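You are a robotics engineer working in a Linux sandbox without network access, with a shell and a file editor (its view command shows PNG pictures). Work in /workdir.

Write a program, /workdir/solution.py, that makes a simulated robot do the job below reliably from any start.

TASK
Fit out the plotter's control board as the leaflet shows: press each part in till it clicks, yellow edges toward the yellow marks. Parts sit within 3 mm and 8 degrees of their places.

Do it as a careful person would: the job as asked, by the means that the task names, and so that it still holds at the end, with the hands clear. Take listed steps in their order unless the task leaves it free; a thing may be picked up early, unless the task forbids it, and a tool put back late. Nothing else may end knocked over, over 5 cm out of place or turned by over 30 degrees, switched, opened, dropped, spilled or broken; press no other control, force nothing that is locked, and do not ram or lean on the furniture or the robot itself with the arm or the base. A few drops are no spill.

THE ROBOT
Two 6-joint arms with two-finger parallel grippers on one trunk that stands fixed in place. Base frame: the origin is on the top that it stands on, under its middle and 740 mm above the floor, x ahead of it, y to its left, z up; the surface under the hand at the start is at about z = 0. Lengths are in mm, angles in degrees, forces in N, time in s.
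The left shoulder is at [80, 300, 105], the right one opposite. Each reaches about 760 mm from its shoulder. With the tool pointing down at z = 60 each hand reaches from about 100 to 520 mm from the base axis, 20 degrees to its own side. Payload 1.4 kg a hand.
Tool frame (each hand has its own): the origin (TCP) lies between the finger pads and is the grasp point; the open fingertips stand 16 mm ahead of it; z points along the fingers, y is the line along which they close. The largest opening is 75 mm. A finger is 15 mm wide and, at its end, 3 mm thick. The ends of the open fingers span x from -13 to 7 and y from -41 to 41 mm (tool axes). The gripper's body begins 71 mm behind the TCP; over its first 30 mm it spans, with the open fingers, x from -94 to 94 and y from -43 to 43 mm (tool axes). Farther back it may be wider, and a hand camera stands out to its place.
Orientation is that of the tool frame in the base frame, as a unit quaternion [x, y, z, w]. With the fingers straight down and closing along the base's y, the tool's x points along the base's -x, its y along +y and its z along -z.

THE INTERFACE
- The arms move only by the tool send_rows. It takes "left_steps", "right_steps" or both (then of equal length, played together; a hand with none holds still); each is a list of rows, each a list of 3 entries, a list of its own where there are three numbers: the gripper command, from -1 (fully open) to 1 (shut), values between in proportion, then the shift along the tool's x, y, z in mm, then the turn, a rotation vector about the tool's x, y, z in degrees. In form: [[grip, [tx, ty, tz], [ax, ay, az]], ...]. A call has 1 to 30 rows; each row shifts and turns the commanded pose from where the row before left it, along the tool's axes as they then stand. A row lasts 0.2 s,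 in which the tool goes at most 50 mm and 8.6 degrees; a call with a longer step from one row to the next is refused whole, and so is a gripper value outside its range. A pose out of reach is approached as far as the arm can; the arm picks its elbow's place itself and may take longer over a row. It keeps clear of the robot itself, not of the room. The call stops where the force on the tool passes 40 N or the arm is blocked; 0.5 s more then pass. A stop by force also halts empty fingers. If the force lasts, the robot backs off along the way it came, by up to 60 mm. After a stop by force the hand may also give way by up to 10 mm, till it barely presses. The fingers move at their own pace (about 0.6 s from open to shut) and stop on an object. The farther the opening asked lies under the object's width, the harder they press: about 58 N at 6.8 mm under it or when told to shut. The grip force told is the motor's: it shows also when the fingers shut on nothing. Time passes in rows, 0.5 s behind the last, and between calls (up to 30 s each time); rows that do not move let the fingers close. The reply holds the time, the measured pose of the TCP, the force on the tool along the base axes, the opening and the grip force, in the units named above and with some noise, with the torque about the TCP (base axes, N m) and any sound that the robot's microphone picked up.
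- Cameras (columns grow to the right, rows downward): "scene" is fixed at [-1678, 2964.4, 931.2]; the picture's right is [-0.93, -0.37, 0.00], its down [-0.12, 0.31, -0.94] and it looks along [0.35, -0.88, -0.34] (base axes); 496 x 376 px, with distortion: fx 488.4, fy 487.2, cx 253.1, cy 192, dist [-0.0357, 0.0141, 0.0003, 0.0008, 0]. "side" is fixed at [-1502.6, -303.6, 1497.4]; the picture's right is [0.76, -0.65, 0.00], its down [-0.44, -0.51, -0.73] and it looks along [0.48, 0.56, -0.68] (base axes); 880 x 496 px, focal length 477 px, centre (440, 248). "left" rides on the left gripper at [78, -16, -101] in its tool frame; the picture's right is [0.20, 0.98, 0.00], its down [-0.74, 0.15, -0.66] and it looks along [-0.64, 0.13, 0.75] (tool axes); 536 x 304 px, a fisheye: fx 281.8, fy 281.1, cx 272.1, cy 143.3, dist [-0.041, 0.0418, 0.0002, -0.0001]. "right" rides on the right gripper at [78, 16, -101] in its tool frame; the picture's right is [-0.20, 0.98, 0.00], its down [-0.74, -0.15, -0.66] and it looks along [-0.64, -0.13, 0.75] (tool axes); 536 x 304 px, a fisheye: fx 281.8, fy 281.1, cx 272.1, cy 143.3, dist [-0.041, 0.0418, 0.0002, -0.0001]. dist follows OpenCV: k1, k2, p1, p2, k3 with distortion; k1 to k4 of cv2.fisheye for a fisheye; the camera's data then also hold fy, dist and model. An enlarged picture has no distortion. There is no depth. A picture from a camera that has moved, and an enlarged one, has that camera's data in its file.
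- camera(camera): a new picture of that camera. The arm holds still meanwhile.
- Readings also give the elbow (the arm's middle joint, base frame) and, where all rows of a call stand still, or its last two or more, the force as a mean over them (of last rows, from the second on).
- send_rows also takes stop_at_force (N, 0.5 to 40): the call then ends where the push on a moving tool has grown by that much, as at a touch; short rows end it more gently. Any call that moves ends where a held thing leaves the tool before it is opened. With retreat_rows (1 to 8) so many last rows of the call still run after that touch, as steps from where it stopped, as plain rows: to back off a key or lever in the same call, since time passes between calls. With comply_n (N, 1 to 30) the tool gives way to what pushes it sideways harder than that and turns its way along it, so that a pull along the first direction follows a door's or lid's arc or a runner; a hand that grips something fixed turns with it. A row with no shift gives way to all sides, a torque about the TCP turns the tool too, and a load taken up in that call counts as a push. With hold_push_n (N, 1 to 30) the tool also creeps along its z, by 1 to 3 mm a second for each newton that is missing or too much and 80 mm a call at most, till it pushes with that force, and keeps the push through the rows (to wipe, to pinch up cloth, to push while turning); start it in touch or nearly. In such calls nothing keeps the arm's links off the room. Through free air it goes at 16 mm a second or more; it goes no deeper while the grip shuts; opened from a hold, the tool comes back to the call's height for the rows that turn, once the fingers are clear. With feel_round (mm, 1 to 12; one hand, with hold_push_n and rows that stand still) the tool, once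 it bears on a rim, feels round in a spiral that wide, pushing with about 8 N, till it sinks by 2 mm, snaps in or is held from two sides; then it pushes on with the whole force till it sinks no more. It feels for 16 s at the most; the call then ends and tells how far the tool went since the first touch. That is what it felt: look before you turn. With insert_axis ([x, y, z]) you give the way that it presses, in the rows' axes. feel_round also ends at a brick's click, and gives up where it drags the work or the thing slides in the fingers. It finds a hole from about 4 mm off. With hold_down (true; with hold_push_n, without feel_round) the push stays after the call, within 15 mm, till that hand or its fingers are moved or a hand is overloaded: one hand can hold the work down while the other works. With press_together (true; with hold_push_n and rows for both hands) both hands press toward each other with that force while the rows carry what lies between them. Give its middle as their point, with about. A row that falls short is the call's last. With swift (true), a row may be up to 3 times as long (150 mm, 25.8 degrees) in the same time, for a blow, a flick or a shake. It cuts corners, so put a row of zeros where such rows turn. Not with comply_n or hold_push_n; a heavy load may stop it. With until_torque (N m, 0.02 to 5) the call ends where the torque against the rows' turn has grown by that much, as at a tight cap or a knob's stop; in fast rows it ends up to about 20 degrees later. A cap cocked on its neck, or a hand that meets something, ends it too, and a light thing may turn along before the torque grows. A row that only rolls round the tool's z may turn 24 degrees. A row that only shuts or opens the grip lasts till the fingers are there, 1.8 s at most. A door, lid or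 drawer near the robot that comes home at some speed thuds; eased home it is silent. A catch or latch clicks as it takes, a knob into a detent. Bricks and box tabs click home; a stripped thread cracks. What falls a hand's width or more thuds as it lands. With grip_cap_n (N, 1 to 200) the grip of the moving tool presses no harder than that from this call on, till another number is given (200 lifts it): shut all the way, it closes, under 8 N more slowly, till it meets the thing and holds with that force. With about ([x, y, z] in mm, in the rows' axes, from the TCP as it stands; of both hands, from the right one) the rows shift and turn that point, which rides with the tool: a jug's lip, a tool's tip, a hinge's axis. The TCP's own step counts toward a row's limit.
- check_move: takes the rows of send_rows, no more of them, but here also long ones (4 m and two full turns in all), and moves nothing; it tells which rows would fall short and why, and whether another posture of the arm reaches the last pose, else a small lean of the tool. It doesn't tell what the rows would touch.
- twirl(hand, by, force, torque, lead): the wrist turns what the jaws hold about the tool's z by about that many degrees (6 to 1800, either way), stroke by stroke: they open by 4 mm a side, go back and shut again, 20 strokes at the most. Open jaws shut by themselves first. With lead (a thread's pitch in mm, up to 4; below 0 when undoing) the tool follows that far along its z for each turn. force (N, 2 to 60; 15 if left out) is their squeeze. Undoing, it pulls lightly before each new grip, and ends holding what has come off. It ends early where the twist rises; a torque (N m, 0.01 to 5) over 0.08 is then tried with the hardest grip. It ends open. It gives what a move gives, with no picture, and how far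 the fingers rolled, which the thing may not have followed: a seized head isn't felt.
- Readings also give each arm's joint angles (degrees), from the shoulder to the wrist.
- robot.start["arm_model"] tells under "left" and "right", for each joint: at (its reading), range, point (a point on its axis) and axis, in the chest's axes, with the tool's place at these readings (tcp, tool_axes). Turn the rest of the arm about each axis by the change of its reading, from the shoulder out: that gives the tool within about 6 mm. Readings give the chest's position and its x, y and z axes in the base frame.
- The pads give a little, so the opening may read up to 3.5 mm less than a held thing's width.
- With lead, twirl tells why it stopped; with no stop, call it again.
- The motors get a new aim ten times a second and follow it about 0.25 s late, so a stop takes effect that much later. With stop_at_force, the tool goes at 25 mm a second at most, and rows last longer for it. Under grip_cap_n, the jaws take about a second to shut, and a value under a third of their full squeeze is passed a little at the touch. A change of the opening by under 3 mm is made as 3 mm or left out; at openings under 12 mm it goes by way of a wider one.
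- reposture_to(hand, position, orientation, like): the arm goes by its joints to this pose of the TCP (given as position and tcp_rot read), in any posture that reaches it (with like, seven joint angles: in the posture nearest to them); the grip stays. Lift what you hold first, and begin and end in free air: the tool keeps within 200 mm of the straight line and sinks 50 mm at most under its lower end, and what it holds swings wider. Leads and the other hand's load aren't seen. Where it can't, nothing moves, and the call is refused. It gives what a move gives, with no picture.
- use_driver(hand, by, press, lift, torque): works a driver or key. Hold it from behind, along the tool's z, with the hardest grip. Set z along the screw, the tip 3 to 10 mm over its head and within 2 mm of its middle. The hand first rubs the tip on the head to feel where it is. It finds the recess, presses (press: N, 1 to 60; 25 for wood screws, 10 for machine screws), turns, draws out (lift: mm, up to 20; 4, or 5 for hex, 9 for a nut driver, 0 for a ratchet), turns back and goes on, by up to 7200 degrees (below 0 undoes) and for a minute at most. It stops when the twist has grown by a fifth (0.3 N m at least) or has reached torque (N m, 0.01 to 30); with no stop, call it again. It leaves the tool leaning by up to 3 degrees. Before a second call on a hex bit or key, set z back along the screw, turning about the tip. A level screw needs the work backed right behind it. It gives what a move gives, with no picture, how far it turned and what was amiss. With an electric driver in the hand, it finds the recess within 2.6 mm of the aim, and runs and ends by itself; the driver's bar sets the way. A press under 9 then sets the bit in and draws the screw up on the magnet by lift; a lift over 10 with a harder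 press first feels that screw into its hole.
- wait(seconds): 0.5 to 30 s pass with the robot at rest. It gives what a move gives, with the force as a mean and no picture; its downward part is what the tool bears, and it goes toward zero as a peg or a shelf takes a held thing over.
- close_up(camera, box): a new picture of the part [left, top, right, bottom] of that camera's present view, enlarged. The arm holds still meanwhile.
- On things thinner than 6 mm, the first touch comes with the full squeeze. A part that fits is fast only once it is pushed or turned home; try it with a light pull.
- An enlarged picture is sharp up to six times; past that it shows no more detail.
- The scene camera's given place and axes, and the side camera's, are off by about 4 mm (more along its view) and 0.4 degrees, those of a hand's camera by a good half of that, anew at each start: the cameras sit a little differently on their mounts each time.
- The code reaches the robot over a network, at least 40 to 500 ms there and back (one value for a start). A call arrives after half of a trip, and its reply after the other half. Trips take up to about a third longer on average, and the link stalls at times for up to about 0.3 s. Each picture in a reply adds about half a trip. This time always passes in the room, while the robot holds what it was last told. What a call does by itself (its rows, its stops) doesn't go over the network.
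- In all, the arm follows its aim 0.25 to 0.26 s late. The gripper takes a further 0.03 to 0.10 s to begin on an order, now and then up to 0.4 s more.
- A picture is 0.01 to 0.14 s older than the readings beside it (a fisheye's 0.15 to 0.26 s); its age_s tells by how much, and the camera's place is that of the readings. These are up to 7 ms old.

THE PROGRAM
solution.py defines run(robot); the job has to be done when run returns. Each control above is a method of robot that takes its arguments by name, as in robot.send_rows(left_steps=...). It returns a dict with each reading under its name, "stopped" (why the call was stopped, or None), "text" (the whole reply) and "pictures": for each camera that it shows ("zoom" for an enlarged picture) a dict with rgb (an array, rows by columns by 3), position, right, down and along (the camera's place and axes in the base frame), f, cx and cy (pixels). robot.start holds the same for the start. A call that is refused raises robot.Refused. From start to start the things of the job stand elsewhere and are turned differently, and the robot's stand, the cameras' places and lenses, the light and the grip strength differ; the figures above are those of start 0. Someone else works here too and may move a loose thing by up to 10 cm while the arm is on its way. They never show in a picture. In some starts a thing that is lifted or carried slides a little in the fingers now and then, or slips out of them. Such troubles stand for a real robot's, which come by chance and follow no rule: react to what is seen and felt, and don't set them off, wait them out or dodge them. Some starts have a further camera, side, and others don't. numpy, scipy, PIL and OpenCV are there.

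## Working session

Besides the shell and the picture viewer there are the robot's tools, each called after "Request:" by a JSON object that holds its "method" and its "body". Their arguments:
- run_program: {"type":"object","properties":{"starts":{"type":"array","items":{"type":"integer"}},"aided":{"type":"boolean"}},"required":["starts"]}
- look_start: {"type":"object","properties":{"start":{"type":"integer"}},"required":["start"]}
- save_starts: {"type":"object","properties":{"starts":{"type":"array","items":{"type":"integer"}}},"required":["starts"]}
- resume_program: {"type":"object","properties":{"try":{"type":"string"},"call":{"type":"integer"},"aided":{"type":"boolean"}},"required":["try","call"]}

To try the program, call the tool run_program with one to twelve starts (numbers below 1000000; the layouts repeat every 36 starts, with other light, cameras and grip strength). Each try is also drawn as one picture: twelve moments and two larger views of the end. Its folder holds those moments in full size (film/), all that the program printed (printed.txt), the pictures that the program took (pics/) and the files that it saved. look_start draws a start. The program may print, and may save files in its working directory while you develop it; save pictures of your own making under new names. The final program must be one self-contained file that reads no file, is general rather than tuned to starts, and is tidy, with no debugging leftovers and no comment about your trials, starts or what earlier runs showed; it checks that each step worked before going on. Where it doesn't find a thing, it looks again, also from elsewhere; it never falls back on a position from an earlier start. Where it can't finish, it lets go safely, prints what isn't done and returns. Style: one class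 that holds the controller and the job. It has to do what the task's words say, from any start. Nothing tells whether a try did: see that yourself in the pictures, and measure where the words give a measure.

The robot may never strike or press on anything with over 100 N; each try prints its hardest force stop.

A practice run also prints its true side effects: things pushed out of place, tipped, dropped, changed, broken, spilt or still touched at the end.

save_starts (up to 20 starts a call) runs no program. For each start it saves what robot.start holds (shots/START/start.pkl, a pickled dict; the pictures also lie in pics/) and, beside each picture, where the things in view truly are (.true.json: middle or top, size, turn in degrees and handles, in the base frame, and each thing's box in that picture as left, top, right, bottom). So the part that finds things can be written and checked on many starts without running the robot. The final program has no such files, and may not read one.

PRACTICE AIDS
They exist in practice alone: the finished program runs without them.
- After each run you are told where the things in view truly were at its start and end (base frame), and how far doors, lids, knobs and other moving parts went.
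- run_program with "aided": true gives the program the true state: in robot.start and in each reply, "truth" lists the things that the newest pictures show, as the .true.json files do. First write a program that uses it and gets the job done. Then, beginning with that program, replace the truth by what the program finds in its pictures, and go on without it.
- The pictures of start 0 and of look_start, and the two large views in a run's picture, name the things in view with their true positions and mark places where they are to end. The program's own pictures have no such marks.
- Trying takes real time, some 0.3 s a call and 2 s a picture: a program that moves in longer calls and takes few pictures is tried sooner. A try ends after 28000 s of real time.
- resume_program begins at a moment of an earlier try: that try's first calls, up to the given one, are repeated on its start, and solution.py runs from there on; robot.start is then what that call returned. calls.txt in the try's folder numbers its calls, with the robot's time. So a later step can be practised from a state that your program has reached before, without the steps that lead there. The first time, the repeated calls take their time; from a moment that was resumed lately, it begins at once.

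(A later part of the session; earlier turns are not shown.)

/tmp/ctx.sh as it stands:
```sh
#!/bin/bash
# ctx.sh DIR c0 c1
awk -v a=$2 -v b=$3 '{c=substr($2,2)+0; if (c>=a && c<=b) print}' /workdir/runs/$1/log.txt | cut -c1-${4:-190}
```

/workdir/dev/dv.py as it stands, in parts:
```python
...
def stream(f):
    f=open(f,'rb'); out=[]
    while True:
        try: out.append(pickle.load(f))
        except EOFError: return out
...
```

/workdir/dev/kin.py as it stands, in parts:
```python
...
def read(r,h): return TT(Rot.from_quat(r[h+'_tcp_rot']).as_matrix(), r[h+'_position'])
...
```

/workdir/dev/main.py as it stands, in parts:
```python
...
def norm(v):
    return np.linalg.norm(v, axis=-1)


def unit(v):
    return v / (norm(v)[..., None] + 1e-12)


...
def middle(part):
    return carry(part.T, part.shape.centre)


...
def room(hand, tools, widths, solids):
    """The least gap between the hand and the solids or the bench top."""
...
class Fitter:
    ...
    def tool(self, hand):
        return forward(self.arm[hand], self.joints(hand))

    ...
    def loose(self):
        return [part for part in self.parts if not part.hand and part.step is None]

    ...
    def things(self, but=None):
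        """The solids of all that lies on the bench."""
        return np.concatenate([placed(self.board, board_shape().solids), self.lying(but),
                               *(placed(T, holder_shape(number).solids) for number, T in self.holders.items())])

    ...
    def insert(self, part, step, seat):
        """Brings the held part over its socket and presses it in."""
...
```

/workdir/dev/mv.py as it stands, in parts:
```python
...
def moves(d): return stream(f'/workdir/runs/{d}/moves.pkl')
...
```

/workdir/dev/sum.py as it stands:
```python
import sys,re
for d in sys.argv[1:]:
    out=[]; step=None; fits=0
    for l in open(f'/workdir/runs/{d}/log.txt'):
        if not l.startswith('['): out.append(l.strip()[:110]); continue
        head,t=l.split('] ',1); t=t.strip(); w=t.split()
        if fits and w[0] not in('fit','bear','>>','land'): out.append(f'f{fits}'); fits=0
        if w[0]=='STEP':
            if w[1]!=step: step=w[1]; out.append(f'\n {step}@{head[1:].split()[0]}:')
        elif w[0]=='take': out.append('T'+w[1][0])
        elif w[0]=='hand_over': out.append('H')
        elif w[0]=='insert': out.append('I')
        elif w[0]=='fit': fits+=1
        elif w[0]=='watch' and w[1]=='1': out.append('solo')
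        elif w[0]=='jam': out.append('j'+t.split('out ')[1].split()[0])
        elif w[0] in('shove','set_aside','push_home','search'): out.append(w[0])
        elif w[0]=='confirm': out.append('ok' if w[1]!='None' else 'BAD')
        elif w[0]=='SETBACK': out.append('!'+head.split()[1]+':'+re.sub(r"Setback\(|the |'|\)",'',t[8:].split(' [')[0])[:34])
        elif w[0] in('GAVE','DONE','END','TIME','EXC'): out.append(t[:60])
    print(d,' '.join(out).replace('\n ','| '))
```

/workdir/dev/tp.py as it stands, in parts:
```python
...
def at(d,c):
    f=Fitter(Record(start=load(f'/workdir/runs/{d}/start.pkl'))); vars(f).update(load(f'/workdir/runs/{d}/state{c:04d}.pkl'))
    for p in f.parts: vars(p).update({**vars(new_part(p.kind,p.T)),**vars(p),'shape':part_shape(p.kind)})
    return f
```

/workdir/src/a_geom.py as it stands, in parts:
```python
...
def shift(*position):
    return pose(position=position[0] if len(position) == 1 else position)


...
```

```bash
cd /workdir; /tmp/ctx.sh 041_start3 170 470 170 | grep -v "examine\|overlook\|STEP\|search\|study" | head -120
```

```text
[461 c175 v60]     bear [ -0.  -0. -12.] [ 0.7 -1.  -0.8] [2.1, 1.9, 12.2]
[469 c177 v60]       wait [(75.1, np.float64(226.0), 0.1), (58.7, np.float64(33.9), 11.7)]
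[500 c178 v60]       wait [(75.1, np.float64(226.1), 0.3), (60.1, np.float64(34.1), 12.1)]
[531 c179 v60]       wait [(75.1, np.float64(226.2), -0.6), (61.7, np.float64(34.3), 12.3)]
[562 c180 v60]       wait [(75.1, np.float64(226.2), 0.3), (63.2, np.float64(34.5), 12.3)]
[593 c181 v60]       wait [(75.1, np.float64(226.2), 0.7), (64.4, np.float64(34.6), 12.1)]
[598 c185 v61]   jam motor plug [101.2 -17.7] 100 out 16.1 fit 0.87 col 0.80 yel 65 sh 0.93 n218 d[3 3 0] tilt 0 yaw 10.0
[598 c185 v61]     stroke [1.  0.1] brace -77.5 back -7.0 ('right', np.float64(55.5))
[619 c200 v62]     bear [ -0.  -0. -12.] [ 0.6 -0.7 -0.8] [1.2, 0.6, 13.0]
[627 c202 v62]       wait [(75.1, np.float64(226.3), 1.0), (61.7, np.float64(34.1), 12.9)]
[658 c203 v62]       wait [(75.1, np.float64(226.3), 0.6), (63.2, np.float64(34.2), 12.7)]
[689 c204 v62]       wait [(75.1, np.float64(226.3), -0.1), (64.4, np.float64(34.3), 12.9)]
[720 c205 v62]       wait [(75.1, np.float64(226.3), -0.5), (65.5, np.float64(34.3), 13.3)]
[751 c206 v62]       wait [(75.1, np.float64(226.3), -0.2), (65.9, np.float64(34.3), 13.4)]
[782 c207 v62]       wait [(75.1, np.float64(226.3), 0.8), (67.0, np.float64(34.3), 12.7)]
[786 c211 v63]   jam motor plug [106.7 -17.2] 96 out 10.0 fit 0.87 col 0.79 yel 69 sh 0.94 n220 d[2 3 2] tilt 3 yaw 6.0
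[786 c211 v63]     stroke [ 0.9 -0.5] brace -52.1 back -10.6 ('right', np.float64(26.5))
[814 c228 v64]     bear [ -0.  -0. -12.] [-1.3 -0.1 -1. ] [0.4, -2.1, 11.5]
[823 c230 v64]       wait [(75.1, np.float64(226.3), 0.2), (31.5, np.float64(34.1), 10.5)]
[854 c231 v64]       wait [(75.1, np.float64(226.5), 0.1), (45.5, np.float64(34.2), 13.6)]
[872 c241 v68]   jam motor plug [108.1 -17.3] 96 out 8.6 fit 0.87 col 0.70 yel 103 sh 0.97 n370 d[2 3 2] tilt 2 yaw 6.0
[872 c241 v68]     stroke [ 0.9 -0.5] brace -53.0 back -10.5 ('right', np.float64(27.5))
[900 c258 v69]     bear [ -0.  -0. -12.] [-0.6  0.3  1.3] [0.0, 0.2, 12.0]
[904 c260 v69]       wait [(75.1, np.float64(226.5), -0.2), (46.3, np.float64(44.0), 12.1)]
[908 c263 v69]   SETBACK Setback('the motor plug does not yield') ['ease']
[939 c276 v75]   jam motor plug [107.9 -17. ] 96 out 8.8 fit 0.86 col 0.36 yel 91 sh 1.00 n373 d[2 3 2] tilt 2 yaw 6.0
[939 c276 v75]     stroke [ 0.9 -0.5] brace -52.0 back -10.5 ('right', np.float64(26.5))
[939 c276 v75]     stroke [ 0.6 -0.8] brace -72.4 back -12.9 ('right', np.float64(44.5))
[939 c276 v75]     stroke [0.7 0.7] brace -27.2 back -10.7 ('right', np.float64(1.5))
[963 c289 v76]     bear [ -0.  -0. -12.] [-0.5  0.7 -0.4] [0.4, -0.8, 11.1]
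[972 c291 v76]       wait [(75.1, np.float64(223.6), 0.3), (20.5, np.float64(35.5), 11.0)]
[976 c294 v76]   SETBACK Setback('the motor plug does not yield') ['ease']
[1031 c316 v86]   jam motor plug [107.3 -16.9] 97 out 9.6 fit 0.89 col 0.74 yel 64 sh 0.92 n220 d[3 3 1] tilt 2 yaw 7.0
[1031 c316 v86]     stroke [ 0.9 -0.5] brace -52.1 back -10.6 ('right', np.float64(26.5))
[1031 c316 v86]     stroke [0.7 0.7] brace -28.2 back -10.7 ('right', np.float64(2.5))
[1031 c316 v86]     stroke [0.6 0.8] brace -28.0 back -12.5 ('right', np.float64(0.5))
[1031 c316 v86]     stroke [0.8 0.6] brace -26.7 back -11.2 ('right', np.float64(0.5))
[1031 c316 v86]     stroke [0.6 0.8] brace -27.0 back -12.5 ('right', 0)
[1066 c334 v87]     bear [ -0.  -0. -12.] [ 1.   0.4 -0.5] [-1.6, 0.1, 10.6]
[1074 c336 v87]       wait [(75.1, np.float64(221.1), 0.1), (13.0, np.float64(42.7), 15.6)]
[1105 c337 v87]       wait [(75.1, np.float64(220.7), 0.2), (14.4, np.float64(44.8), 16.7)]
[1136 c338 v87]       wait [(75.1, np.float64(220.6), -0.1), (15.3, np.float64(45.2), 15.6)]
[1167 c339 v87]       wait [(75.1, np.float64(220.6), 0.1), (16.0, np.float64(45.5), 18.5)]
[1198 c340 v87]       wait [(75.1, np.float64(220.6), 0.0), (17.6, np.float64(45.7), 17.1)]
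[1216 c350 v91]   jam motor plug [109.1 -16.3] 102 out 8.6 fit 0.83 col 0.42 yel 89 sh 1.00 n360 d[2 3 1] tilt 2 yaw 12.0
[1216 c350 v91]     stroke [ 0.9 -0.4] brace -54.4 back -9.9 ('right', np.float64(29.5))
[1241 c367 v92]     bear [ -0.  -0. -12.] [ 0.7 -1.1 -0.9] [0.0, -0.8, 9.9]
[1250 c369 v92]       wait [(75.1, np.float64(220.7), 0.1), (33.1, np.float64(38.2), 13.1)]
[1250 c370 v92]   >> stopped (right hand): the force on the tool passed its limit at 40 N (the readings are from after the stop)
[1257 c370 v92]       wait [(75.1, np.float64(220.7), -0.5), (40.7, np.float64(37.7), -2.2)]
[1261 c374 v93]   jam motor plug [108.8 -16.6] 103 out 8.9 fit 0.83 col 0.80 yel 70 sh 0.92 n221 d[3 3 2] tilt 2 yaw 13.0
[1261 c374 v93]     stroke [ 0.9 -0.5] brace -53.1 back -11.6 ('right', np.float64(26.5))
[1289 c391 v94]     bear [ -0.  -0. -12.] [-1.3  0.1 -0.9] [-1.1, -2.0, 10.8]
[1296 c393 v94]       wait [(75.1, np.float64(220.7), 0.1), (45.4, np.float64(34.5), 13.4)]
[1301 c396 v94]   SETBACK Setback('the motor plug does not yield') ['ease']
[1328 c407 v99]   jam motor plug [109.4 -16.6] 103 out 8.4 fit 0.85 col 0.50 yel 85 sh 0.98 n363 d[3 3 2] tilt 2 yaw 13.0
[1328 c407 v99]     stroke [ 0.9 -0.4] brace -54.2 back -11.7 ('right', np.float64(27.5))
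[1328 c407 v99]     stroke [ 0.9 -0.5] brace -54.1 back -11.6 ('right', np.float64(27.5))
[1328 c407 v99]     stroke [0.7 0.7] brace -29.2 back -9.7 ('right', np.float64(4.5))
[1352 c421 v100]     bear [ -0.  -0. -12.] [ 0.5  0.9 -0.6] [2.2, 1.8, 13.0]
[1361 c423 v100]       wait [(75.1, np.float64(220.5), -0.3), (14.9, np.float64(39.3), 11.8)]
[1392 c424 v100]       wait [(75.1, np.float64(220.2), 0.9), (22.3, np.float64(36.7), 13.0)]
[1431 c442 v107]   jam motor plug [109.5 -16.7] 104 out 8.5 fit 0.84 col 0.55 yel 98 sh 0.99 n372 d[3 3 0] tilt 2 yaw 14.0
[1431 c442 v107]     stroke [ 0.9 -0.4] brace -54.3 back -11.8 ('right', np.float64(27.5))
[1456 c457 v108]     bear [ -0.  -0. -12.] [ 1.1 -0.8  1.1] [-0.4, -0.3, 13.1]
[1460 c459 v108]       wait [(75.1, np.float64(223.9), -0.4), (50.6, np.float64(44.4), 11.6)]
[1465 c462 v108]   SETBACK Setback('the motor plug does not yield') ['ease']
```

```bash
cd /workdir; cat dev/full.py; python3 dev/full.py 3 1 041_start3:61 63 64 68 75 76; /tmp/ctx.sh 041_start3 720 900 170 | grep -v "examine\|overlook\|STEP\|search\|study" | head -60
```

```text
import sys; sys.path.insert(0,'/workdir/dev')
from dv import *
ims=[]; d=None
for i in sys.argv[3:]:
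    if ':' in i: d,i=i.split(':'); fits=stream(f'/workdir/runs/{d}/fits.pkl')
    i=int(i); v=load(f'/workdir/runs/{d}/view{i:03d}.pkl'); it=[(SH(k),T) for n,k,T,_ in fits if n==i and np.isfinite(T).all()]
    v.rgb=(255*(v.rgb/255)**float(os.environ.get('G',.7))).astype('u1')
    ims.append(draw(v,[] if os.environ.get('RAW') else it[-1:],float(sys.argv[2]),f'{d[-2:]}:{i}',.7))
    if it and os.environ.get('REL'): print(i,(inv(it[-1][1])@v.tool)[:3].T.ravel())
tile(ims,int(sys.argv[1]))
[2117 c722 v170]   SETBACK Setback('the motor plug does not yield') ['ease']
[2143 c733 v175]   jam motor plug [110.2 -16.9] 108 out 8.4 fit 0.83 col 0.43 yel 101 sh 1.00 n385 d[3 3 0] tilt 2 yaw 18.0
[2143 c733 v175]     stroke [ 0.9 -0.4] brace -55.6 back -12.1 ('right', np.float64(28.5))
[2143 c733 v175]     stroke [ 0.9 -0.4] brace -54.6 back -12.1 ('right', np.float64(27.5))
[2143 c733 v175]     stroke [ 0.9 -0.5] brace -55.1 back -12.6 ('right', np.float64(27.5))
[2170 c750 v176]     bear [ -0.  -0. -12.] [ 0.3 -1.4 -0.7] [1.7, 0.4, 12.9]
[2179 c752 v176]       wait [(75.1, np.float64(221.2), 0.3), (46.6, np.float64(34.2), 11.0)]
[2183 c755 v176]   SETBACK Setback('the motor plug does not yield') ['ease']
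[2228 c771 v183]   jam motor plug [110.1 -16.9] 108 out 8.4 fit 0.91 col 0.76 yel 71 sh 1.00 n227 d[3 4 1] tilt 2 yaw 18.0
[2228 c771 v183]     stroke [ 0.9 -0.4] brace -55.6 back -12.1 ('right', np.float64(28.5))
[2228 c771 v183]     stroke [ 0.9 -0.4] brace -54.6 back -12.1 ('right', np.float64(27.5))
[2228 c771 v183]     stroke [ 0.9 -0.5] brace -55.1 back -12.6 ('right', np.float64(27.5))
[2228 c771 v183]     stroke [0.8 0.6] brace -29.6 back -8.1 ('right', np.float64(6.5))
[2228 c771 v183]     stroke [0.9 0.5] brace -29.7 back -8.2 ('right', np.float64(6.5))
[2257 c788 v184]     bear [ -0.  -0. -12.] [-0.   0.6 -0.9] [-0.5, -0.1, 11.9]
[2266 c790 v184]       wait [(75.1, np.float64(222.6), -1.1), (24.8, np.float64(41.5), 15.2)]
[2271 c793 v184]   SETBACK Setback('the motor plug does not yield') ['ease']
[2298 c804 v189]   jam motor plug [110.3 -17.1] 108 out 8.4 fit 0.80 col 0.67 yel 81 sh 0.98 n366 d[2 3 0] tilt 2 yaw 18.0
[2298 c804 v189]     stroke [ 0.9 -0.4] brace -55.7 back -12.2 ('right', np.float64(28.5))
[2298 c804 v189]     stroke [ 0.9 -0.4] brace -54.7 back -12.2 ('right', np.float64(27.5))
[2298 c804 v189]     stroke [ 0.9 -0.5] brace -55.1 back -12.6 ('right', np.float64(27.5))
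[2298 c804 v189]     stroke [0.8 0.6] brace -29.5 back -8.0 ('left', np.float64(6.5))
[2298 c804 v189]     stroke [0.9 0.5] brace -29.7 back -8.2 ('right', np.float64(6.5))
[2298 c804 v189]     stroke [0.9 0.4] brace -28.8 back -7.3 ('right', np.float64(6.5))
[2298 c804 v189]     stroke [0.7 0.7] brace -30.4 back -8.9 ('left', np.float64(6.5))
[2326 c821 v190]     bear [ -0.  -0. -12.] [ 0.6  0.2 -2.1] [2.6, -2.2, 12.8]
[2335 c823 v190]       wait [(20.2, np.float64(39.1), 14.8), (18.4, np.float64(234.3), -1.3)]
[2366 c824 v190]       wait [(21.4, np.float64(39.6), 13.8), (18.4, np.float64(234.5), -0.6)]
[2397 c825 v190]       wait [(21.8, np.float64(39.4), 14.3), (18.4, np.float64(234.6), -0.3)]
[2428 c826 v190]       wait [(21.8, np.float64(39.0), 16.7), (18.4, np.float64(234.7), 0.0)]
[2459 c827 v190]       wait [(22.0, np.float64(38.8), 15.4), (18.4, np.float64(234.8), 0.2)]
[2490 c828 v190]       wait [(22.0, np.float64(38.5), 16.0), (18.4, np.float64(234.8), 0.2)]
[2520 c829 v190]       wait [(22.1, np.float64(38.1), 16.9), (18.4, np.float64(234.8), -0.8)]
[2552 c830 v190]       wait [(22.1, np.float64(38.1), 14.5), (18.4, np.float64(234.8), -0.3)]
[2582 c831 v190]       wait [(22.3, np.float64(38.1), 13.7), (18.4, np.float64(234.8), 0.0)]
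[2613 c832 v190]       wait [(22.3, np.float64(38.1), 16.7), (18.4, np.float64(234.7), -0.1)]
[2644 c833 v190]       wait [(22.3, np.float64(38.1), 14.3), (18.4, np.float64(235.0), -0.1)]
[2650 c838 v191]   jam motor plug [111.  -18.8] 112 out 8.2 fit 0.77 col 0.70 yel 68 sh 0.98 n366 d[3 3 0] tilt 1 yaw 22.0
[2650 c838 v191]     stroke [ 0.9 -0.4] brace -56.9 back -12.4 ('right', np.float64(29.5))
[2682 c856 v192]     bear [ -0.  -0. -12.] [-0.1 -0.4 -0.5] [1.8, 1.6, 13.0]
[2691 c858 v192]       wait [(16.4, np.float64(224.9), 0.3), (35.6, np.float64(36.1), 13.2)]
[2722 c859 v192]       wait [(16.4, np.float64(224.5), 0.9), (37.1, np.float64(36.0), 14.0)]
[2753 c860 v192]       wait [(16.4, np.float64(224.3), -0.4), (38.7, np.float64(36.1), 13.9)]
[2784 c861 v192]       wait [(16.4, np.float64(224.3), -0.7), (40.9, np.float64(36.4), 14.0)]
[2784 c862 v192]   >> stopped (right hand): the force on the tool passed its limit at 40 N (the readings are from after the stop)
[2790 c862 v192]       wait [(16.4, np.float64(224.3), -0.8), (52.4, np.float64(42.8), 1.1)]
[2810 c872 v195]   take left controller [297 193   9] up[-0. -0.  1.] low -0.3 y2.5 | d[4 4 0] tilt 0 yaw 95.0 w 11.9 cost 22 down -1.00
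[2818 c875 v196]     track fit 0.84 col 0.87 yel 89 sh 1.00 n433 [ 0.7 -0.3 -0.7  1.3  1.2  0.4]
[2821 c877 v197]     track fit 0.80 col 0.72 yel 87 sh 1.00 n442 [-0.2  0.1  0.8 -0.6  0.7  0.1]
[2832 c885 v197]     clasp w 10.8/11.9 now 10.8 ov 4.7 err [ 0.  -0.  -0.2] sag [-0.2  0.1  0.1  0.   0.  -0. ]
[2835 c887 v198]     inspect fit 0.76 col 0.74 yel 47 sh 0.75 n277 [ 0.9  0.1  0.6 -0.4 -0.7 -0.7] y2.5
[2835 c887 v198]   insert left controller down -1.00 str 35
[2841 c889 v199]     inspect fit 0.77 col 0.83 yel 49 sh 0.74 n282 [ 0.5 -0.2 -1.1 -0.1  0.8  0.1] y2.5
[2848 c891 v199]     watch 2 d 340 el 0.34 own el 0.86 cos 0.08
[2849 c894 v201]     fit b 0.87 0.82 p 0.79 rel [ 1.7  0.5 24.5] [-2.2 -0.1 -0.6] held [ 0.3 -0.  -0.6] F [0.2, -0.3, 1.8]
```

View /tmp/a.png

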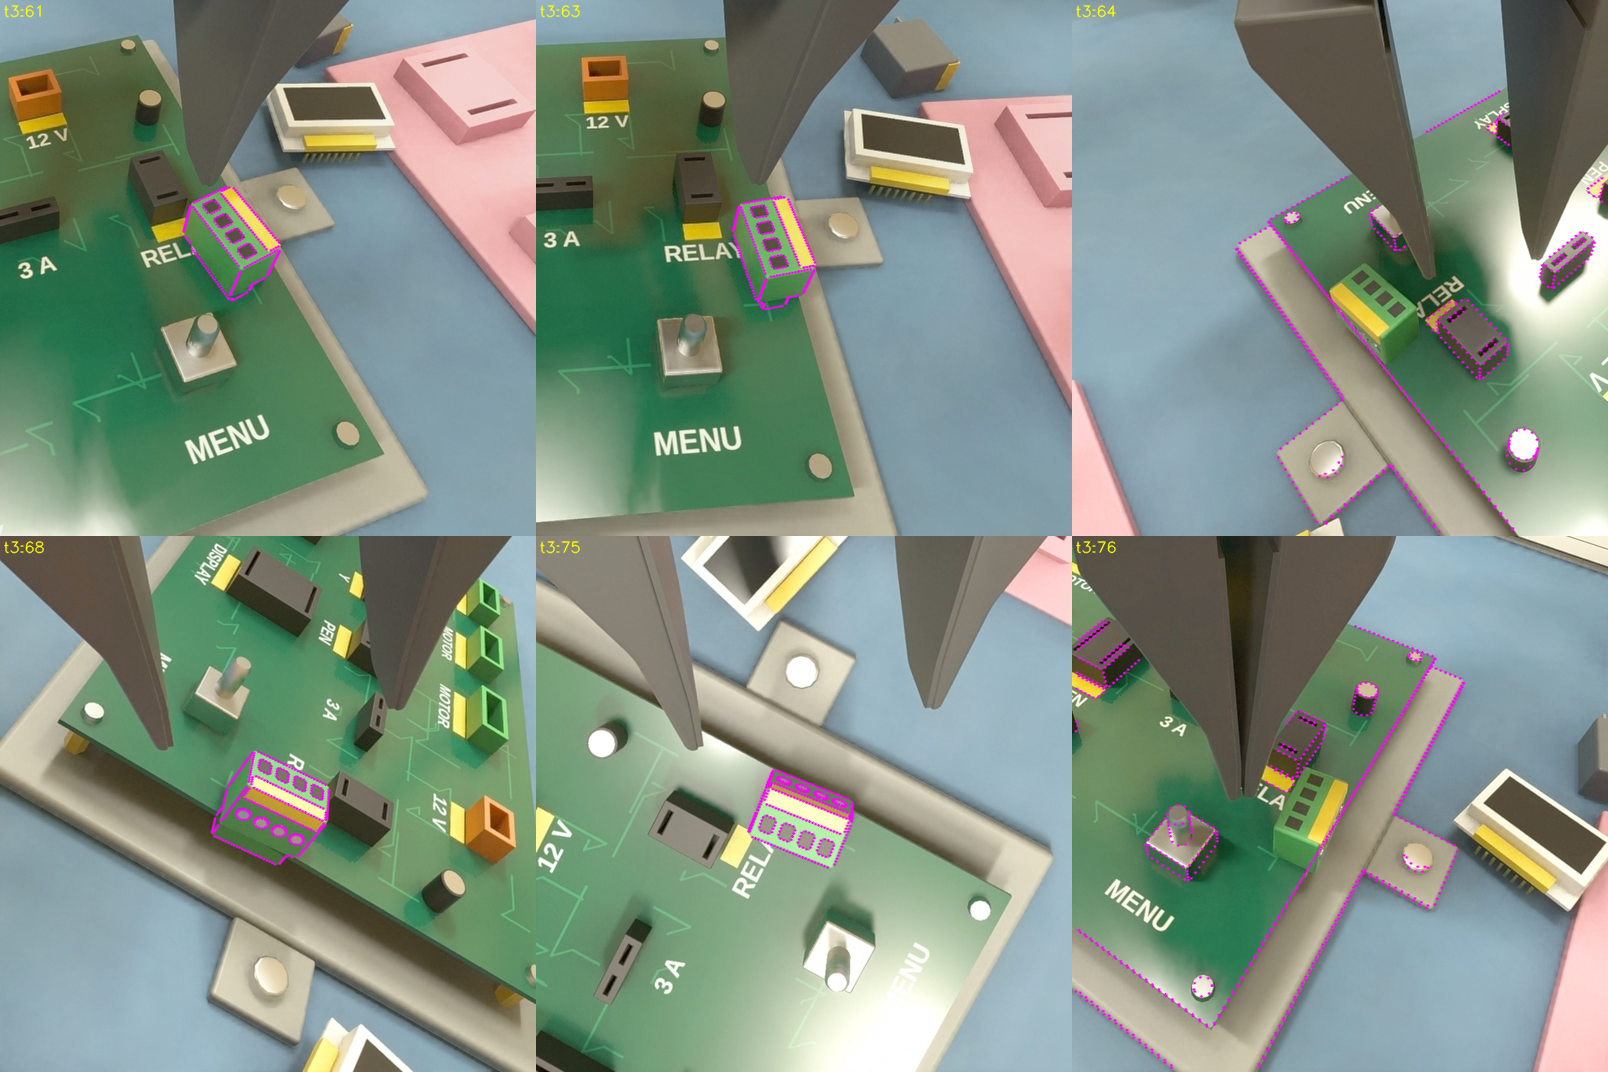

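```bash
cd /workdir; cat > /tmp/st.py <<'E'
import sys,re,glob; sys.path.insert(0,'/workdir/dev')
from main import *
np.set_printoptions(suppress=True,precision=1,linewidth=200)
rows=[]
for d in sorted(glob.glob('/workdir/runs/041_start*')):
    cur=None
    for l in open(d+'/log.txt'):
        if not l.startswith('['): continue
        head,t=l.split('] ',1); t=t.strip(); tm=int(head[1:].split()[0])
        if t.startswith('jam '):
            m=re.match(r'jam (.*?) \[(.*?)\] (\S+) out (\S+)',t); xy=np.array(m[2].split(),float)
            new=Record(d=d[-2:],c=head.split()[1],kind=m[1],xy=xy,yaw=float(m[3]),out=float(m[4]),waits=[],stroke=None,t=tm,next=None,stop='')
            if cur: cur.next=new
            cur=new; rows.append(cur)
        elif t.startswith('stroke') and 'None' not in t:
            m=re.match(r"stroke \[(.*?)\] brace (\S+) back (\S+) \('(\w+)', (?:np.float64\()?([\d.]+)",t); cur.stroke=(np.array(m[1].split(),float),float(m[2]),float(m[3]),m[4],float(m[5]))
        elif t.startswith('wait') and cur and cur.stroke and not cur.stop.endswith('.'):
            w=eval(t[5:]); cur.waits.append((tm,*w[0 if cur.stroke[3]=='left' else 1]))
        elif t.startswith('>> stopped') and cur: cur.stop+='S'
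        elif t.startswith('STEP') and cur and cur.waits: cur.stop+='.'
for r in rows:
    if not r.waits: continue
    u,brace,back,hand,w=r.stroke; a=np.degrees(np.arctan2(u[1],u[0])); ob=(a-r.yaw+45)%90-45; ob2=(a+45)%90-45
    n=r.next; prog=(n.xy-r.xy)@unit(u) if n and n.kind==r.kind and norm(n.xy-r.xy)<15 else np.nan
    print(r.d,r.c,r.kind[:4],r.xy.round().astype(int),'out%.0f'%r.out,'a%.0f'%a,'op%.0f'%ob,'br%.0f'%(brace-back),'w%.0f'%w,'|','%.0f>%.0f'%(r.waits[0][1],r.waits[-1][1]),'z%.0f>%.0f'%(r.waits[0][2],r.waits[-1][2]),'n%d'%len(r.waits),'P%.1f'%prog,r.stop.strip('.'))
E
python3 /tmp/st.py | cut -c1-110
```

```text
t0 c103 disp [-10  80] out10 a73 op6 br-50 w34 | 48>52 z33>33 n5 P7.1 
t0 c144 disp [-9 88] out3 a96 op34 br-48 w32 | 55>55 z42>42 n1 P-3.9 
t0 c186 disp [-10  84] out7 a66 op3 br-14 w0 | 14>21 z32>32 n6 P8.6 S
t0 c522 disp [-4 90] out0 a119 op-17 br-14 w0 | 10>23 z31>31 n2 Pnan 
t1 c91 cont [38 52] out42 a107 op-20 br-18 w4 | 12>17 z33>33 n14 P5.2 
t1 c129 cont [36 58] out37 a96 op-31 br-26 w10 | 18>23 z33>33 n12 P4.9 
t1 c164 cont [36 62] out32 a96 op-33 br-30 w16 | 23>28 z33>33 n12 P5.3 
t1 c195 cont [35 68] out26 a96 op-34 br-36 w20 | 29>34 z33>33 n13 P5.1 
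t1 c224 cont [34 73] out21 a96 op-35 br-40 w26 | 34>39 z33>33 n14 P5.4 
t1 c261 cont [34 78] out16 a96 op-35 br-46 w30 | 40>45 z33>33 n14 P5.6 
t1 c298 cont [34 84] out10 a73 op35 br-50 w36 | 44>53 z32>33 n3 P5.1 
t1 c346 cont [39 88] out7 a90 op-28 br-54 w40 | 50>63 z33>34 n3 P3.4 
t1 c371 cont [39 91] out3 a90 op-35 br-58 w44 | 67>67 z34>34 n1 P1.2 
t1 c400 cont [40 92] out2 a96 op-30 br-58 w44 | 66>66 z33>33 n1 P-0.2 
t1 c440 cont [35 92] out3 a61 op26 br-22 w8 | 22>31 z33>33 n2 Pnan 
10 c141 cont [-72  79] out14 a114 op27 br-44 w30 | 37>42 z32>33 n12 P5.3 
10 c175 cont [-76  84] out10 a119 op27 br-50 w36 | 45>50 z32>32 n14 P4.4 
10 c209 cont [-79  87] out8 a135 op36 br-21 w6 | 13>19 z32>32 n11 P6.5 
10 c242 cont [-86  90] out5 a96 op-13 br-48 w32 | 42>55 z32>33 n3 Pnan 
10 c272 moto [  3 -15] out65 a163 op-6 br64 w68 | 65>65 z33>33 n5 P0.2 
10 c299 moto [  3 -15] out65 a-6 op6 br-64 w48 | 54>59 z34>35 n6 P5.0 
10 c327 moto [  8 -15] out64 a-174 op15 br-66 w50 | 56>61 z34>35 n6 P4.9 
10 c353 moto [  3 -16] out63 a-174 op11 br-70 w56 | 56>56 z32>32 n5 P0.0 
10 c380 moto [  3 -16] out63 a163 op-12 br64 w70 | 62>57 z42>42 n7 P5.5 
10 c409 moto [ -2 -14] out66 a-53 op45 br60 w66 | 59>54 z33>33 n9 P5.4 
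10 c440 moto [  2 -18] out61 a174 op-4 br60 w64 | 59>54 z34>34 n10 P5.0 
10 c470 moto [ -3 -17] out62 a174 op0 br54 w60 | 53>48 z34>34 n11 P5.8 
10 c500 moto [ -9 -17] out63 a-114 op-17 br-56 w40 | 46>52 z33>37 n22 P4.2 
10 c544 moto [-11 -21] out59 a-96 op-17 br-58 w42 | 49>54 z32>33 n11 P4.8 
10 c574 moto [-12 -25] out54 a-96 op-12 br-64 w48 | 54>60 z32>32 n5 P4.2 
10 c598 moto [-12 -30] out49 a-96 op-2 br-70 w54 | 60>65 z32>33 n6 P6.3 
10 c623 moto [-13 -36] out44 a-119 op-21 br-24 w10 | 12>18 z33>33 n5 P4.2 
10 c650 moto [-16 -39] out42 a-73 op33 br-24 w8 | 14>20 z32>33 n6 P4.3 
10 c679 moto [-14 -43] out36 a-73 op25 br-28 w14 | 21>26 z32>33 n6 P4.3 
10 c708 moto [-13 -48] out31 a-114 op-23 br-36 w20 | 25>31 z32>33 n5 P5.1 
10 c735 moto [-15 -52] out27 a-73 op27 br-38 w24 | 28>33 z32>33 n5 P3.8 
10 c760 moto [-14 -56] out22 a-73 op19 br-44 w30 | 34>40 z33>33 n6 P4.7 
10 c789 moto [-13 -61] out18 a-114 op-27 br-48 w32 | 37>43 z32>33 n5 P5.0 
10 c806 moto [-14 -66] out13 a-73 op21 br-54 w38 | 43>49 z32>33 n5 P3.5 
10 c827 moto [-14 -70] out9 a-73 op19 br-58 w42 | 48>53 z32>33 n5 P4.0 
10 c854 moto [-14 -74] out5 a-107 op-19 br-62 w46 | 52>57 z33>35 n3 P1.3 S
10 c875 moto [-14 -75] out4 a-73 op20 br-62 w46 | 55>55 z37>35 n5 P0.0 S
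10 c902 moto [-14 -75] out4 a-66 op27 br-60 w46 | 53>53 z35>34 n5 P0.4 S
10 c930 moto [-14 -75] out3 a-73 op19 br-60 w46 | 53>53 z35>36 n5 P-0.2 S
10 c956 moto [-14 -75] out4 a-119 op-27 br-64 w48 | 55>55 z36>34 n5 Pnan S
11 c108 disp [122  58] out5 a-0 op-30 br-24 w10 | 18>21 z32>37 n3 Pnan S
t2 c180 moto [-63 -12] out60 a-163 op-11 br-52 w36 | 42>48 z34>35 n6 P4.6 
t2 c204 moto [-68 -12] out55 a-156 op-1 br-12 w0 | 4>10 z34>35 n6 P5.8 
t2 c233 moto [-73 -14] out50 a-163 op-6 br-18 w4 | 10>15 z34>34 n6 P5.4 
t2 c255 moto [-78 -16] out44 a-174 op-12 br-68 w52 | 59>64 z34>35 n6 P5.2 
t2 c283 moto [-83 -16] out39 a174 op-18 br-72 w56 | 62>68 z33>33 n6 P4.9 
t2 c311 moto [-88 -16] out34 a-163 op9 br-34 w20 | 25>31 z32>32 n6 P5.2 
t2 c338 moto [-93 -18] out30 a-163 op5 br-40 w24 | 44>44 z42>42 n1 P0.3 
t2 c438 moto [-94 -18] out29 a-66 op12 br48 w54 | 47>41 z34>34 n6 P4.1 
t2 c464 moto [-91 -21] out31 a-163 op-2 br-38 w24 | 29>35 z34>35 n6 P5.0 
t2 c492 moto [-96 -22] out27 a-163 op1 br-44 w28 | 35>40 z35>35 n6 P5.4 
t2 c520 moto [-101  -24] out21 a-163 op2 br-50 w34 | 40>46 z34>35 n6 P5.5 
t2 c548 moto [-107  -26] out16 a-163 op2 br-54 w40 | 46>51 z34>35 n6 P5.4 
t2 c576 moto [-112  -27] out11 a174 op-21 br-12 w0 | 4>9 z32>32 n5 P4.8 
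t2 c604 moto [-116  -26] out6 a174 op-15 br-18 w2 | 10>25 z32>33 n3 Pnan 
t2 c637 step [-17 -24] out62 a-107 op3 br-61 w46 | 53>58 z33>33 n12 P5.2 
t2 c673 step [-19 -29] out57 a-84 op23 br-62 w48 | 55>60 z33>33 n12 P4.3 
t2 c703 step [-18 -33] out52 a-84 op20 br-68 w52 | 61>66 z33>33 n13 P5.0 
t2 c734 step [-18 -38] out47 a-73 op27 br-22 w6 | 14>19 z33>33 n12 P5.2 
t2 c765 step [-16 -43] out42 a-73 op24 br-26 w12 | 20>25 z33>34 n14 P5.4 
t2 c801 step [-15 -48] out36 a-66 op28 br-32 w16 | 24>29 z33>33 n12 P4.7 
t2 c831 step [-14 -53] out31 a-66 op25 br-36 w20 | 30>35 z33>33 n15 P5.1 
t2 c864 step [-12 -58] out27 a-114 op-24 br-42 w26 | 46>46 z43>43 n1 P0.6 
t2 c952 step [-12 -58] out26 a-73 op16 br-42 w28 | 35>40 z33>33 n12 P4.9 
t2 c985 step [-11 -63] out22 a-107 op-21 br-46 w32 | 39>44 z33>33 n12 P5.2 
t2 c1020 step [-12 -68] out16 a-73 op17 br-54 w38 | 45>50 z33>34 n11 P4.5 
t2 c1053 step [-10 -72] out12 a-96 op-9 br-57 w42 | 60>60 z43>43 n1 P0.4 
t2 c1106 step [-11 -73] out12 a-107 op-21 br-56 w42 | 49>54 z34>35 n10 P4.5 
t2 c1138 step [-12 -77] out7 a-73 op19 br-62 w46 | 54>58 z33>34 n8 Pnan 
t3 c131 moto [ 91 -18] out28 a6 op-21 br-58 w44 | 50>56 z34>34 n5 P5.3 
t3 c158 moto [ 96 -17] out22 a-6 op-24 br-68 w52 | 59>64 z34>35 n5 P4.7 
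t3 c185 moto [101 -18] out16 a6 op-4 br-70 w56 | 62>67 z34>34 n6 P5.5 
t3 c211 moto [107 -17] out10 a-29 op-35 br-42 w26 | 32>46 z34>34 n2 P1.3 
t3 c241 moto [108 -17] out9 a-29 op-35 br-42 w28 | 46>46 z44>44 n1 P-0.3 
t3 c276 moto [108 -17] out9 a45 op39 br-16 w2 | 20>20 z36>36 n1 P-0.4 
t3 c316 moto [107 -17] out10 a53 op-44 br-14 w0 | 13>18 z43>46 n5 P1.6 
t3 c350 moto [109 -16] out9 a-24 op-36 br-44 w30 | 33>41 z38>38 n2 P-0.2 S
t3 c374 moto [109 -17] out9 a-29 op-42 br-42 w26 | 45>45 z34>34 n1 P0.5 
t3 c407 moto [109 -17] out8 a45 op32 br-20 w4 | 15>22 z39>37 n2 P-0.0 
t3 c442 moto [110 -17] out8 a-24 op-38 br-42 w28 | 51>51 z44>44 n1 P-0.2 
t3 c490 moto [109 -17] out9 a45 op31 br-18 w4 | 14>22 z40>37 n2 P-0.1 
t3 c523 moto [109 -17] out9 a-24 op-39 br-42 w28 | 51>51 z44>44 n1 P-0.1 
t3 c568 moto [109 -17] out9 a45 op30 br-20 w4 | 15>22 z41>37 n2 P0.4 
t3 c621 moto [110 -17] out8 a-24 op-41 br-42 w28 | 50>50 z44>44 n1 P-0.3 
t3 c670 moto [110 -17] out9 a29 op13 br-20 w6 | 20>23 z42>41 n2 P0.5 
t3 c699 moto [110 -17] out9 a-24 op-42 br-42 w28 | 51>51 z44>44 n1 P0.3 
t3 c733 moto [110 -17] out8 a-29 op43 br-42 w28 | 47>47 z34>34 n1 P-0.1 
t3 c771 moto [110 -17] out8 a29 op11 br-22 w6 | 25>25 z42>42 n1 P0.1 
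t3 c804 moto [110 -17] out8 a45 op27 br-22 w6 | 20>22 z39>38 n11 P-0.7 
t3 c838 moto [111 -19] out8 a-24 op44 br-44 w30 | 36>52 z36>43 n5 Pnan S
t5 c113 moto [-2 28] out55 a84 op25 br40 w44 | 37>32 z34>34 n8 P5.5 
t5 c140 moto [-1 33] out49 a143 op-11 br-38 w22 | 30>36 z42>42 n6 P4.9 
t5 c168 moto [-6 36] out47 a156 op6 br58 w62 | 58>53 z34>33 n6 P5.0 
t5 c196 moto [-10  37] out45 a53 op-11 br-16 w2 | 8>14 z33>34 n5 P4.7 
t5 c222 moto [-8 41] out42 a-73 op-39 br64 w68 | 65>65 z34>34 n5 P0.3 
t5 c244 moto [-8 41] out42 a156 op11 br54 w60 | 54>49 z34>34 n10 P4.7 
t5 c273 moto [-13  41] out42 a29 op-30 br50 w54 | 49>43 z34>33 n7 P5.1 
t5 c300 moto [-8 43] out40 a-73 op-38 br66 w70 | 64>59 z34>34 n16 P6.2 
t5 c338 moto [-8 37] out46 a143 op-5 br54 w60 | 55>50 z34>34 n7 P5.2 
t5 c366 moto [-11  40] out43 a29 op-24 br48 w54 | 46>41 z33>34 n8 P4.7 
t5 c396 moto [-7 42] out42 a127 op-8 br-13 w0 | 3>8 z33>33 n5 P4.5 
t5 c421 moto [-10  46] out39 a114 op-15 br-18 w4 | 8>14 z33>33 n6 P4.7 
t5 c449 moto [-12  50] out35 a107 op-13 br-64 w48 | 55>60 z33>34 n6 P5.9 
t5 c473 moto [-14  55] out30 a107 op-8 br-70 w54 | 60>61 z33>33 n6 P0.6 
t5 c497 moto [-14  56] out29 a107 op-5 br-70 w56 | 61>66 z33>33 n9 P5.2 
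t5 c526 moto [-15  61] out24 a114 op7 br-36 w20 | 26>31 z33>34 n5 P4.6 
t5 c553 moto [-17  65] out20 a114 op4 br-40 w24 | 44>44 z43>43 n1 P1.1 
t5 c582 moto [-16  67] out19 a17 op-3 br-44 w30 | 36>42 z33>34 n6 P5.2 
t5 c605 moto [-11  67] out18 a66 op-38 br-40 w24 | 29>35 z33>34 n12 P4.8 
t5 c640 moto [-9 72] out13 a73 op-30 br-44 w30 | 35>40 z33>34 n6 P5.2 
t5 c668 moto [-7 77] out8 a73 op-24 br-50 w34 | 41>47 z33>34 n5 P4.2 
t5 c691 moto [-4 80] out5 a96 op8 br-50 w36 | 44>58 z33>34 n2 Pnan 
t7 c109 powe [16 66] out15 a17 op36 br-31 w16 | 22>27 z34>35 n6 P5.8 
t7 c138 powe [22 67] out13 a151 op-13 br-30 w16 | 21>23 z34>35 n7 P1.8 
t7 c162 powe [20 68] out13 a151 op-10 br-32 w18 | 23>28 z34>34 n10 P5.3 
t7 c194 powe [15 70] out11 a151 op-3 br-38 w22 | 28>34 z34>34 n6 P5.2 
t7 c219 powe [10 72] out9 a61 op-4 br-60 w44 | 64>64 z44>44 n1 P3.1 
t7 c243 powe [12 74] out6 a84 op20 br-48 w32 | 37>56 z38>35 n6 Pnan S
```

```bash
cd /workdir; cat dev/tp.py; cat > /tmp/st2.py <<'E'
exec(open('/tmp/st.py').read().split("for r in rows:\n    if not")[0])
import os,pickle,time
from tp import *
for r in rows:
    if not r.waits or r.d not in('t2','t3','t5','t7','10'): continue
    u,brace,back,hand,w=r.stroke
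    d='041_start'+r.d.strip('t'); c=int(r.c[1:])
    sts=sorted(int(os.path.basename(p)[5:9]) for p in glob.glob(f'/workdir/runs/{d}/state*.pkl')); f=at(d,max(s for s in sts if s<=c))
    mv=[m for m in __import__('dv').stream(f'/workdir/runs/{d}/moves.pkl') if m[0]>c and m[0]<c+40]
    k=next(i for i,m in enumerate(mv) if m[1]=='wait')
    out=[]
    for m in mv[k-3:k+1]:
        f.readings=m[3]; out.append(f.tool(hand)[2,3])
    f.readings=mv[k-2][3]; t=f.tool(hand)
    p=min(f.loose(),key=lambda p:norm(middle(p)[:2]-(f.board@shift(*r.xy,0))[:2,3]))
    f.readings=mv[k-5][3]; t=f.tool(hand); t[2,3]=18+TIP+.8
    sp=room(hand,t[None],np.array([w]),f.things(p))[0]
    n=r.next; prog=(n.xy-r.xy)@unit(u) if n and n.kind==r.kind and norm(n.xy-r.xy)<15 else np.nan
    if out[-1]>37 or prog<2 or sp<0: print(r.d,r.c,np.array(out),'sp %.1f P%.1f'%(sp,prog),'w %.0f'%w,[round(m[3][hand+'_width']) for m in mv[k-3:k+1]])
E
python3 /tmp/st2.py
```

```text
from dv import *
up=lambda T:T[2,:3]
from harness import NAMES
def state(n):
    st=load(glob.glob(f'/workdir/runs/03[23]_start{n}/start.pkl')[0] if glob.glob(f'/workdir/runs/03[23]_start{n}/start.pkl') else sorted(glob.glob(f'/workdir/runs/02[4-9]_start{n}/start.pkl'))[-1])
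    f=Fitter(Record(start=st)); vars(f).update(load(f'/workdir/dev/states/{n}.pkl'))
    for p in f.parts: vars(p).update({**vars(new_part(p.kind,p.T)),**vars(p),'shape':part_shape(p.kind)})
    return f
if __name__=='__main__':
  print({k:len(grasps(k).cost) for k in KINDS})
  for n in map(int,sys.argv[1:]):
    f=state(n); out=[]; t=time.time(); f.parts_=list(f.parts)
    for step,(kind,x,y) in enumerate(STEPS):
        goals=f.board@seats_of(kind,x,y); ch=[p for p in f.loose() if p.kind==kind]
        if not ch: out.append(f'{kind[:4]}:none'); continue
        rel=f.relays(ch[0],goals); (c,h,w),p=min(((f.pickup(p,goals,rel),p) for p in ch),key=lambda a:a[0][0])
        out.append(f'{kind[:4]}:{c:.0f}'+(str(middle(p).round().astype(int).tolist())+'%.1f'%p.T[2,2] if c>80 else '')); p.T=goals[0]; p.step=step
    print(n,' '.join(out),'%.0fs'%(time.time()-t),flush=True)
def at(d,c):
    f=Fitter(Record(start=load(f'/workdir/runs/{d}/start.pkl'))); vars(f).update(load(f'/workdir/runs/{d}/state{c:04d}.pkl'))
    for p in f.parts: vars(p).update({**vars(new_part(p.kind,p.T)),**vars(p),'shape':part_shape(p.kind)})
    return f
10 c141 [33.7 32.1 32.4 32.4] sp -0.7 P5.3 w 30 [30, 30, 37, 37]
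10 c242 [34.  32.1 32.3 32.3] sp -0.3 Pnan w 32 [33, 32, 42, 42]
10 c272 [34.3 33.7 33.3 33.3] sp -0.2 P0.2 w 68 [68, 68, 65, 65]
10 c353 [33.9 31.5 31.7 31.7] sp 0.3 P0.0 w 56 [55, 55, 56, 56]
10 c380 [40.2 41.9 41.8 41.8] sp -2.8 P5.5 w 70 [69, 69, 62, 62]
10 c440 [34.4 34.  34.  34. ] sp -1.1 P5.0 w 64 [65, 65, 59, 59]
10 c470 [34.9 34.4 34.3 34.3] sp -0.3 P5.8 w 60 [59, 59, 53, 53]
10 c500 [34.5 32.3 33.1 33.1] sp -0.2 P4.2 w 40 [41, 41, 46, 46]
10 c544 [34.2 32.6 32.4 32.4] sp -0.2 P4.8 w 42 [43, 42, 49, 49]
10 c854 [34.1 32.5 32.9 32.9] sp 0.7 P1.3 w 46 [47, 47, 52, 52]
10 c875 [35.5 32.6 36.4 37.4] sp 0.7 P0.0 w 46 [46, 46, 69, 55]
10 c902 [34.2 32.5 34.3 34.7] sp 0.6 P0.4 w 46 [45, 45, 53, 53]
10 c930 [33.9 32.3 35.4 35.2] sp 0.7 P-0.2 w 46 [47, 47, 53, 53]
t2 c180 [33.7 32.  34.1 34.1] sp -0.1 P4.6 w 36 [37, 37, 41, 42]
t2 c338 [40.4 41.3 41.8 41.8] sp -1.9 P0.3 w 24 [25, 24, 43, 44]
t2 c438 [35.5 34.  34.1 34.1] sp -0.6 P4.1 w 54 [54, 54, 47, 47]
t2 c864 [40.9 41.7 43.4 43.3] sp 0.2 P0.6 w 26 [26, 26, 46, 46]
t2 c1053 [41.1 42.4 43.1 43.1] sp -0.5 P0.4 w 42 [41, 41, 60, 60]
t3 c211 [34.9 33.8 34.1 34.1] sp 0.7 P1.3 w 26 [26, 26, 31, 32]
t3 c241 [41.8 43.1 44.  44. ] sp 0.2 P-0.3 w 28 [28, 28, 46, 46]
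t3 c276 [34.4 34.  35.5 35.5] sp 0.8 P-0.4 w 2 [1, 1, 20, 20]
t3 c316 [34.5 34.  42.  42.7] sp 0.8 P1.6 w 0 [0, 0, 13, 13]
t3 c350 [34.5 33.7 36.7 38.2] sp 0.8 P-0.2 w 30 [29, 29, 33, 33]
t3 c374 [34.9 33.9 35.9 34.5] sp 0.6 P0.5 w 26 [26, 26, 42, 45]
t3 c407 [34.4 33.8 38.7 39.3] sp 0.8 P-0.0 w 4 [5, 5, 14, 15]
t3 c442 [42.1 43.2 44.4 44.4] sp -0.9 P-0.2 w 28 [28, 28, 51, 51]
t3 c490 [34.2 33.9 38.8 40.5] sp 0.8 P-0.1 w 4 [3, 3, 13, 14]
t3 c523 [42.8 43.1 44.4 44.4] sp -1.2 P-0.1 w 28 [28, 28, 51, 51]
t3 c568 [34.6 33.8 39.6 40.9] sp 0.8 P0.4 w 4 [4, 3, 14, 15]
t3 c621 [41.7 43.2 44.2 44.2] sp -0.6 P-0.3 w 28 [28, 27, 50, 50]
t3 c670 [34.4 33.8 39.3 41.9] sp 0.8 P0.5 w 6 [5, 5, 13, 20]
t3 c699 [41.8 43.1 44.  44. ] sp -0.2 P0.3 w 28 [28, 28, 51, 51]
t3 c733 [34.1 33.4 34.2 34.2] sp 0.5 P-0.1 w 28 [28, 28, 47, 47]
t3 c771 [34.7 33.7 39.7 41.5] sp 0.8 P0.1 w 6 [8, 8, 14, 25]
t3 c804 [32.7 30.6 38.6 39.1] sp 0.8 P-0.7 w 6 [7, 7, 20, 20]
t5 c113 [34.1 33.6 33.6 33.6] sp -0.0 P5.5 w 44 [44, 44, 37, 37]
t5 c140 [38.4 41.7 42.  42.1] sp -0.3 P4.9 w 22 [22, 23, 30, 30]
t5 c222 [34.1 33.7 33.7 33.7] sp 0.7 P0.3 w 68 [69, 69, 65, 65]
t5 c473 [33.8 32.9 33.2 33.3] sp 0.6 P0.6 w 54 [54, 54, 60, 60]
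t5 c553 [40.7 42.3 42.9 42.9] sp -1.8 P1.1 w 24 [24, 25, 44, 44]
t5 c668 [34.3 33.  33.4 33.4] sp -0.3 P4.2 w 34 [35, 34, 41, 41]
t7 c138 [34.2 33.6 34.  34. ] sp 0.8 P1.8 w 16 [15, 15, 21, 21]
t7 c219 [42.4 43.9 43.7 43.6] sp -0.2 P3.1 w 44 [44, 44, 64, 64]
t7 c243 [37.5 37.1 37.5 37.5] sp 0.7 Pnan w 32 [33, 33, 37, 37]
```

```bash
cd /workdir; python3 dev/sum.py 041_start7 | cut -c1-1500; cat /tmp/t3.py; ls runs/041_start7/state* | tail -12 | xargs -n1 basename | tr '\n' ' '; grep -h "would meet\|out of reach\|REFUSED" runs/04[01]*/log.txt | cut -d']' -f2 | sed 's/[0-9]\+/N/g' | cut -c1-170 | sort | uniq -c | sort -rn | head
```

```text
041_start7 search | 0@261: j14.8 j13.3 j12.8 j10.7 j8.8 !c236:power plug does not yield search j6.4 search Tl !c299:arm was stopped on its way search Tl I solo f3 ok | 1@1673: Tr I f2 ok | 2@1767: Tl H I f2 ok | 3@1891: Tr H I f4 ok | 4@2056: shove !c586:stepper is out of reach shove !c588:stepper is out of reach shove !c590:stepper is out of reach shove !c592:stepper is out of reach shove !c594:stepper is out of reach GAVE UP 4 | 5@2106: Tl H I f4 ok | 6@2244: Tr H H I f3 ok | 7@2434: Tr H I f2 ok | 8@2565: Tr H I f2 ok | 9@2700: Tr !c925:part is not where it was search Tr H I f2 ok | 10@2872: Tl H I f3 ok | 11@3002: Tr !c1079:part is not where it was search Tr !c1088:part is not where it was search Tr !c1099:part is not where it was search Tr I f2 ok DONE [0, 1, 2, 3, 5, 6, 7, 8, 9, 10, 11] END cpu 240 real 3750 mem 588
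import sys; sys.path.insert(0,'/workdir/dev')
from tp import *
f=at('041_start7',584) if os.path.exists('/workdir/runs/041_start7/state0584.pkl') else at('041_start7',586)
p=[p for p in f.loose() if p.kind=='stepper'][0]; print(middle(p),up(p.T))
ways=grasps(p.kind); solids=f.things(p); T=f.grounded(p)
h='left'; arm=f.arm[h]; tools=T@ways.tool
k=np.nonzero((tools[:,2,2]<-.3)&(abs(tools[:,2,1])<.5))[0]
J=backward(arm,np.array([tools[k],shift(0,0,60)@tools[k]])); r=slack(arm,J).min(0); print(len(k),(r>1.5).sum())
k=k[r>1.5]; J=J[:,r>1.5]
sp=room(h,tools[k],ways.width[k]+5,solids); print((sp>.3).sum()); k=k[sp>.3]; J=J[:,sp>.3]
own=own_room(J).min(0); pts=np.r_[finger_points(30)[::7],body_points(h)]
g=[gap(carry(forward(arm,J),pts),FIXED[i:i+1]).min((0,2)) for i in range(5)]
limb=gap(arm_points(arm,J)[...,4:,:],f.furniture()).min((0,2))-40
tot=np.min([own,*g,limb],0)
for i in np.argsort(-tot)[:8]: print('down %.2f own %.0f'%(tools[k[i],2,2],own[i]),np.array(g)[:,i].round(),'limb %.0f'%limb[i],J[0,i].round())
state0918.pkl state0934.pkl state0951.pkl state0979.pkl state1001.pkl state1024.pkl state1050.pkl state1074.pkl state1085.pkl state1096.pkl state1105.pkl state1121.pkl       6    >> right hand out of reach, approached as far as the arm can: row N (row N: the arm would meet the other arm; short by N.N mm and N.N degrees)
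      5    SETBACK Setback('the stepper is out of reach') ['fetch', 'shove'
      4    SETBACK Setback('the knob is out of reach') ['fetch', 'shove'
      3    SETBACK Setback('the motor plug is out of reach') ['fetch', 'shove'
      1    check: left hand would fall short: row N, N, N, N (row N: the arm would meet the robot's body; short by N.N mm and N.N degrees; no clear posture reaches the 
      1    check: left hand would fall short: row N, N, N (row N: the arm would meet the robot's body; short by N.N mm and N.N degrees; no clear posture reaches the las
      1    check: left hand would fall short: row N (row N: the arm would meet the robot's body; short by N.N mm and N.N degrees; no clear posture reaches the last pose
      1    >> left hand out of reach, approached as far as the arm can: row N (row N: the arm can't take that pose from this posture; short by N.N mm and N.N degrees)
```

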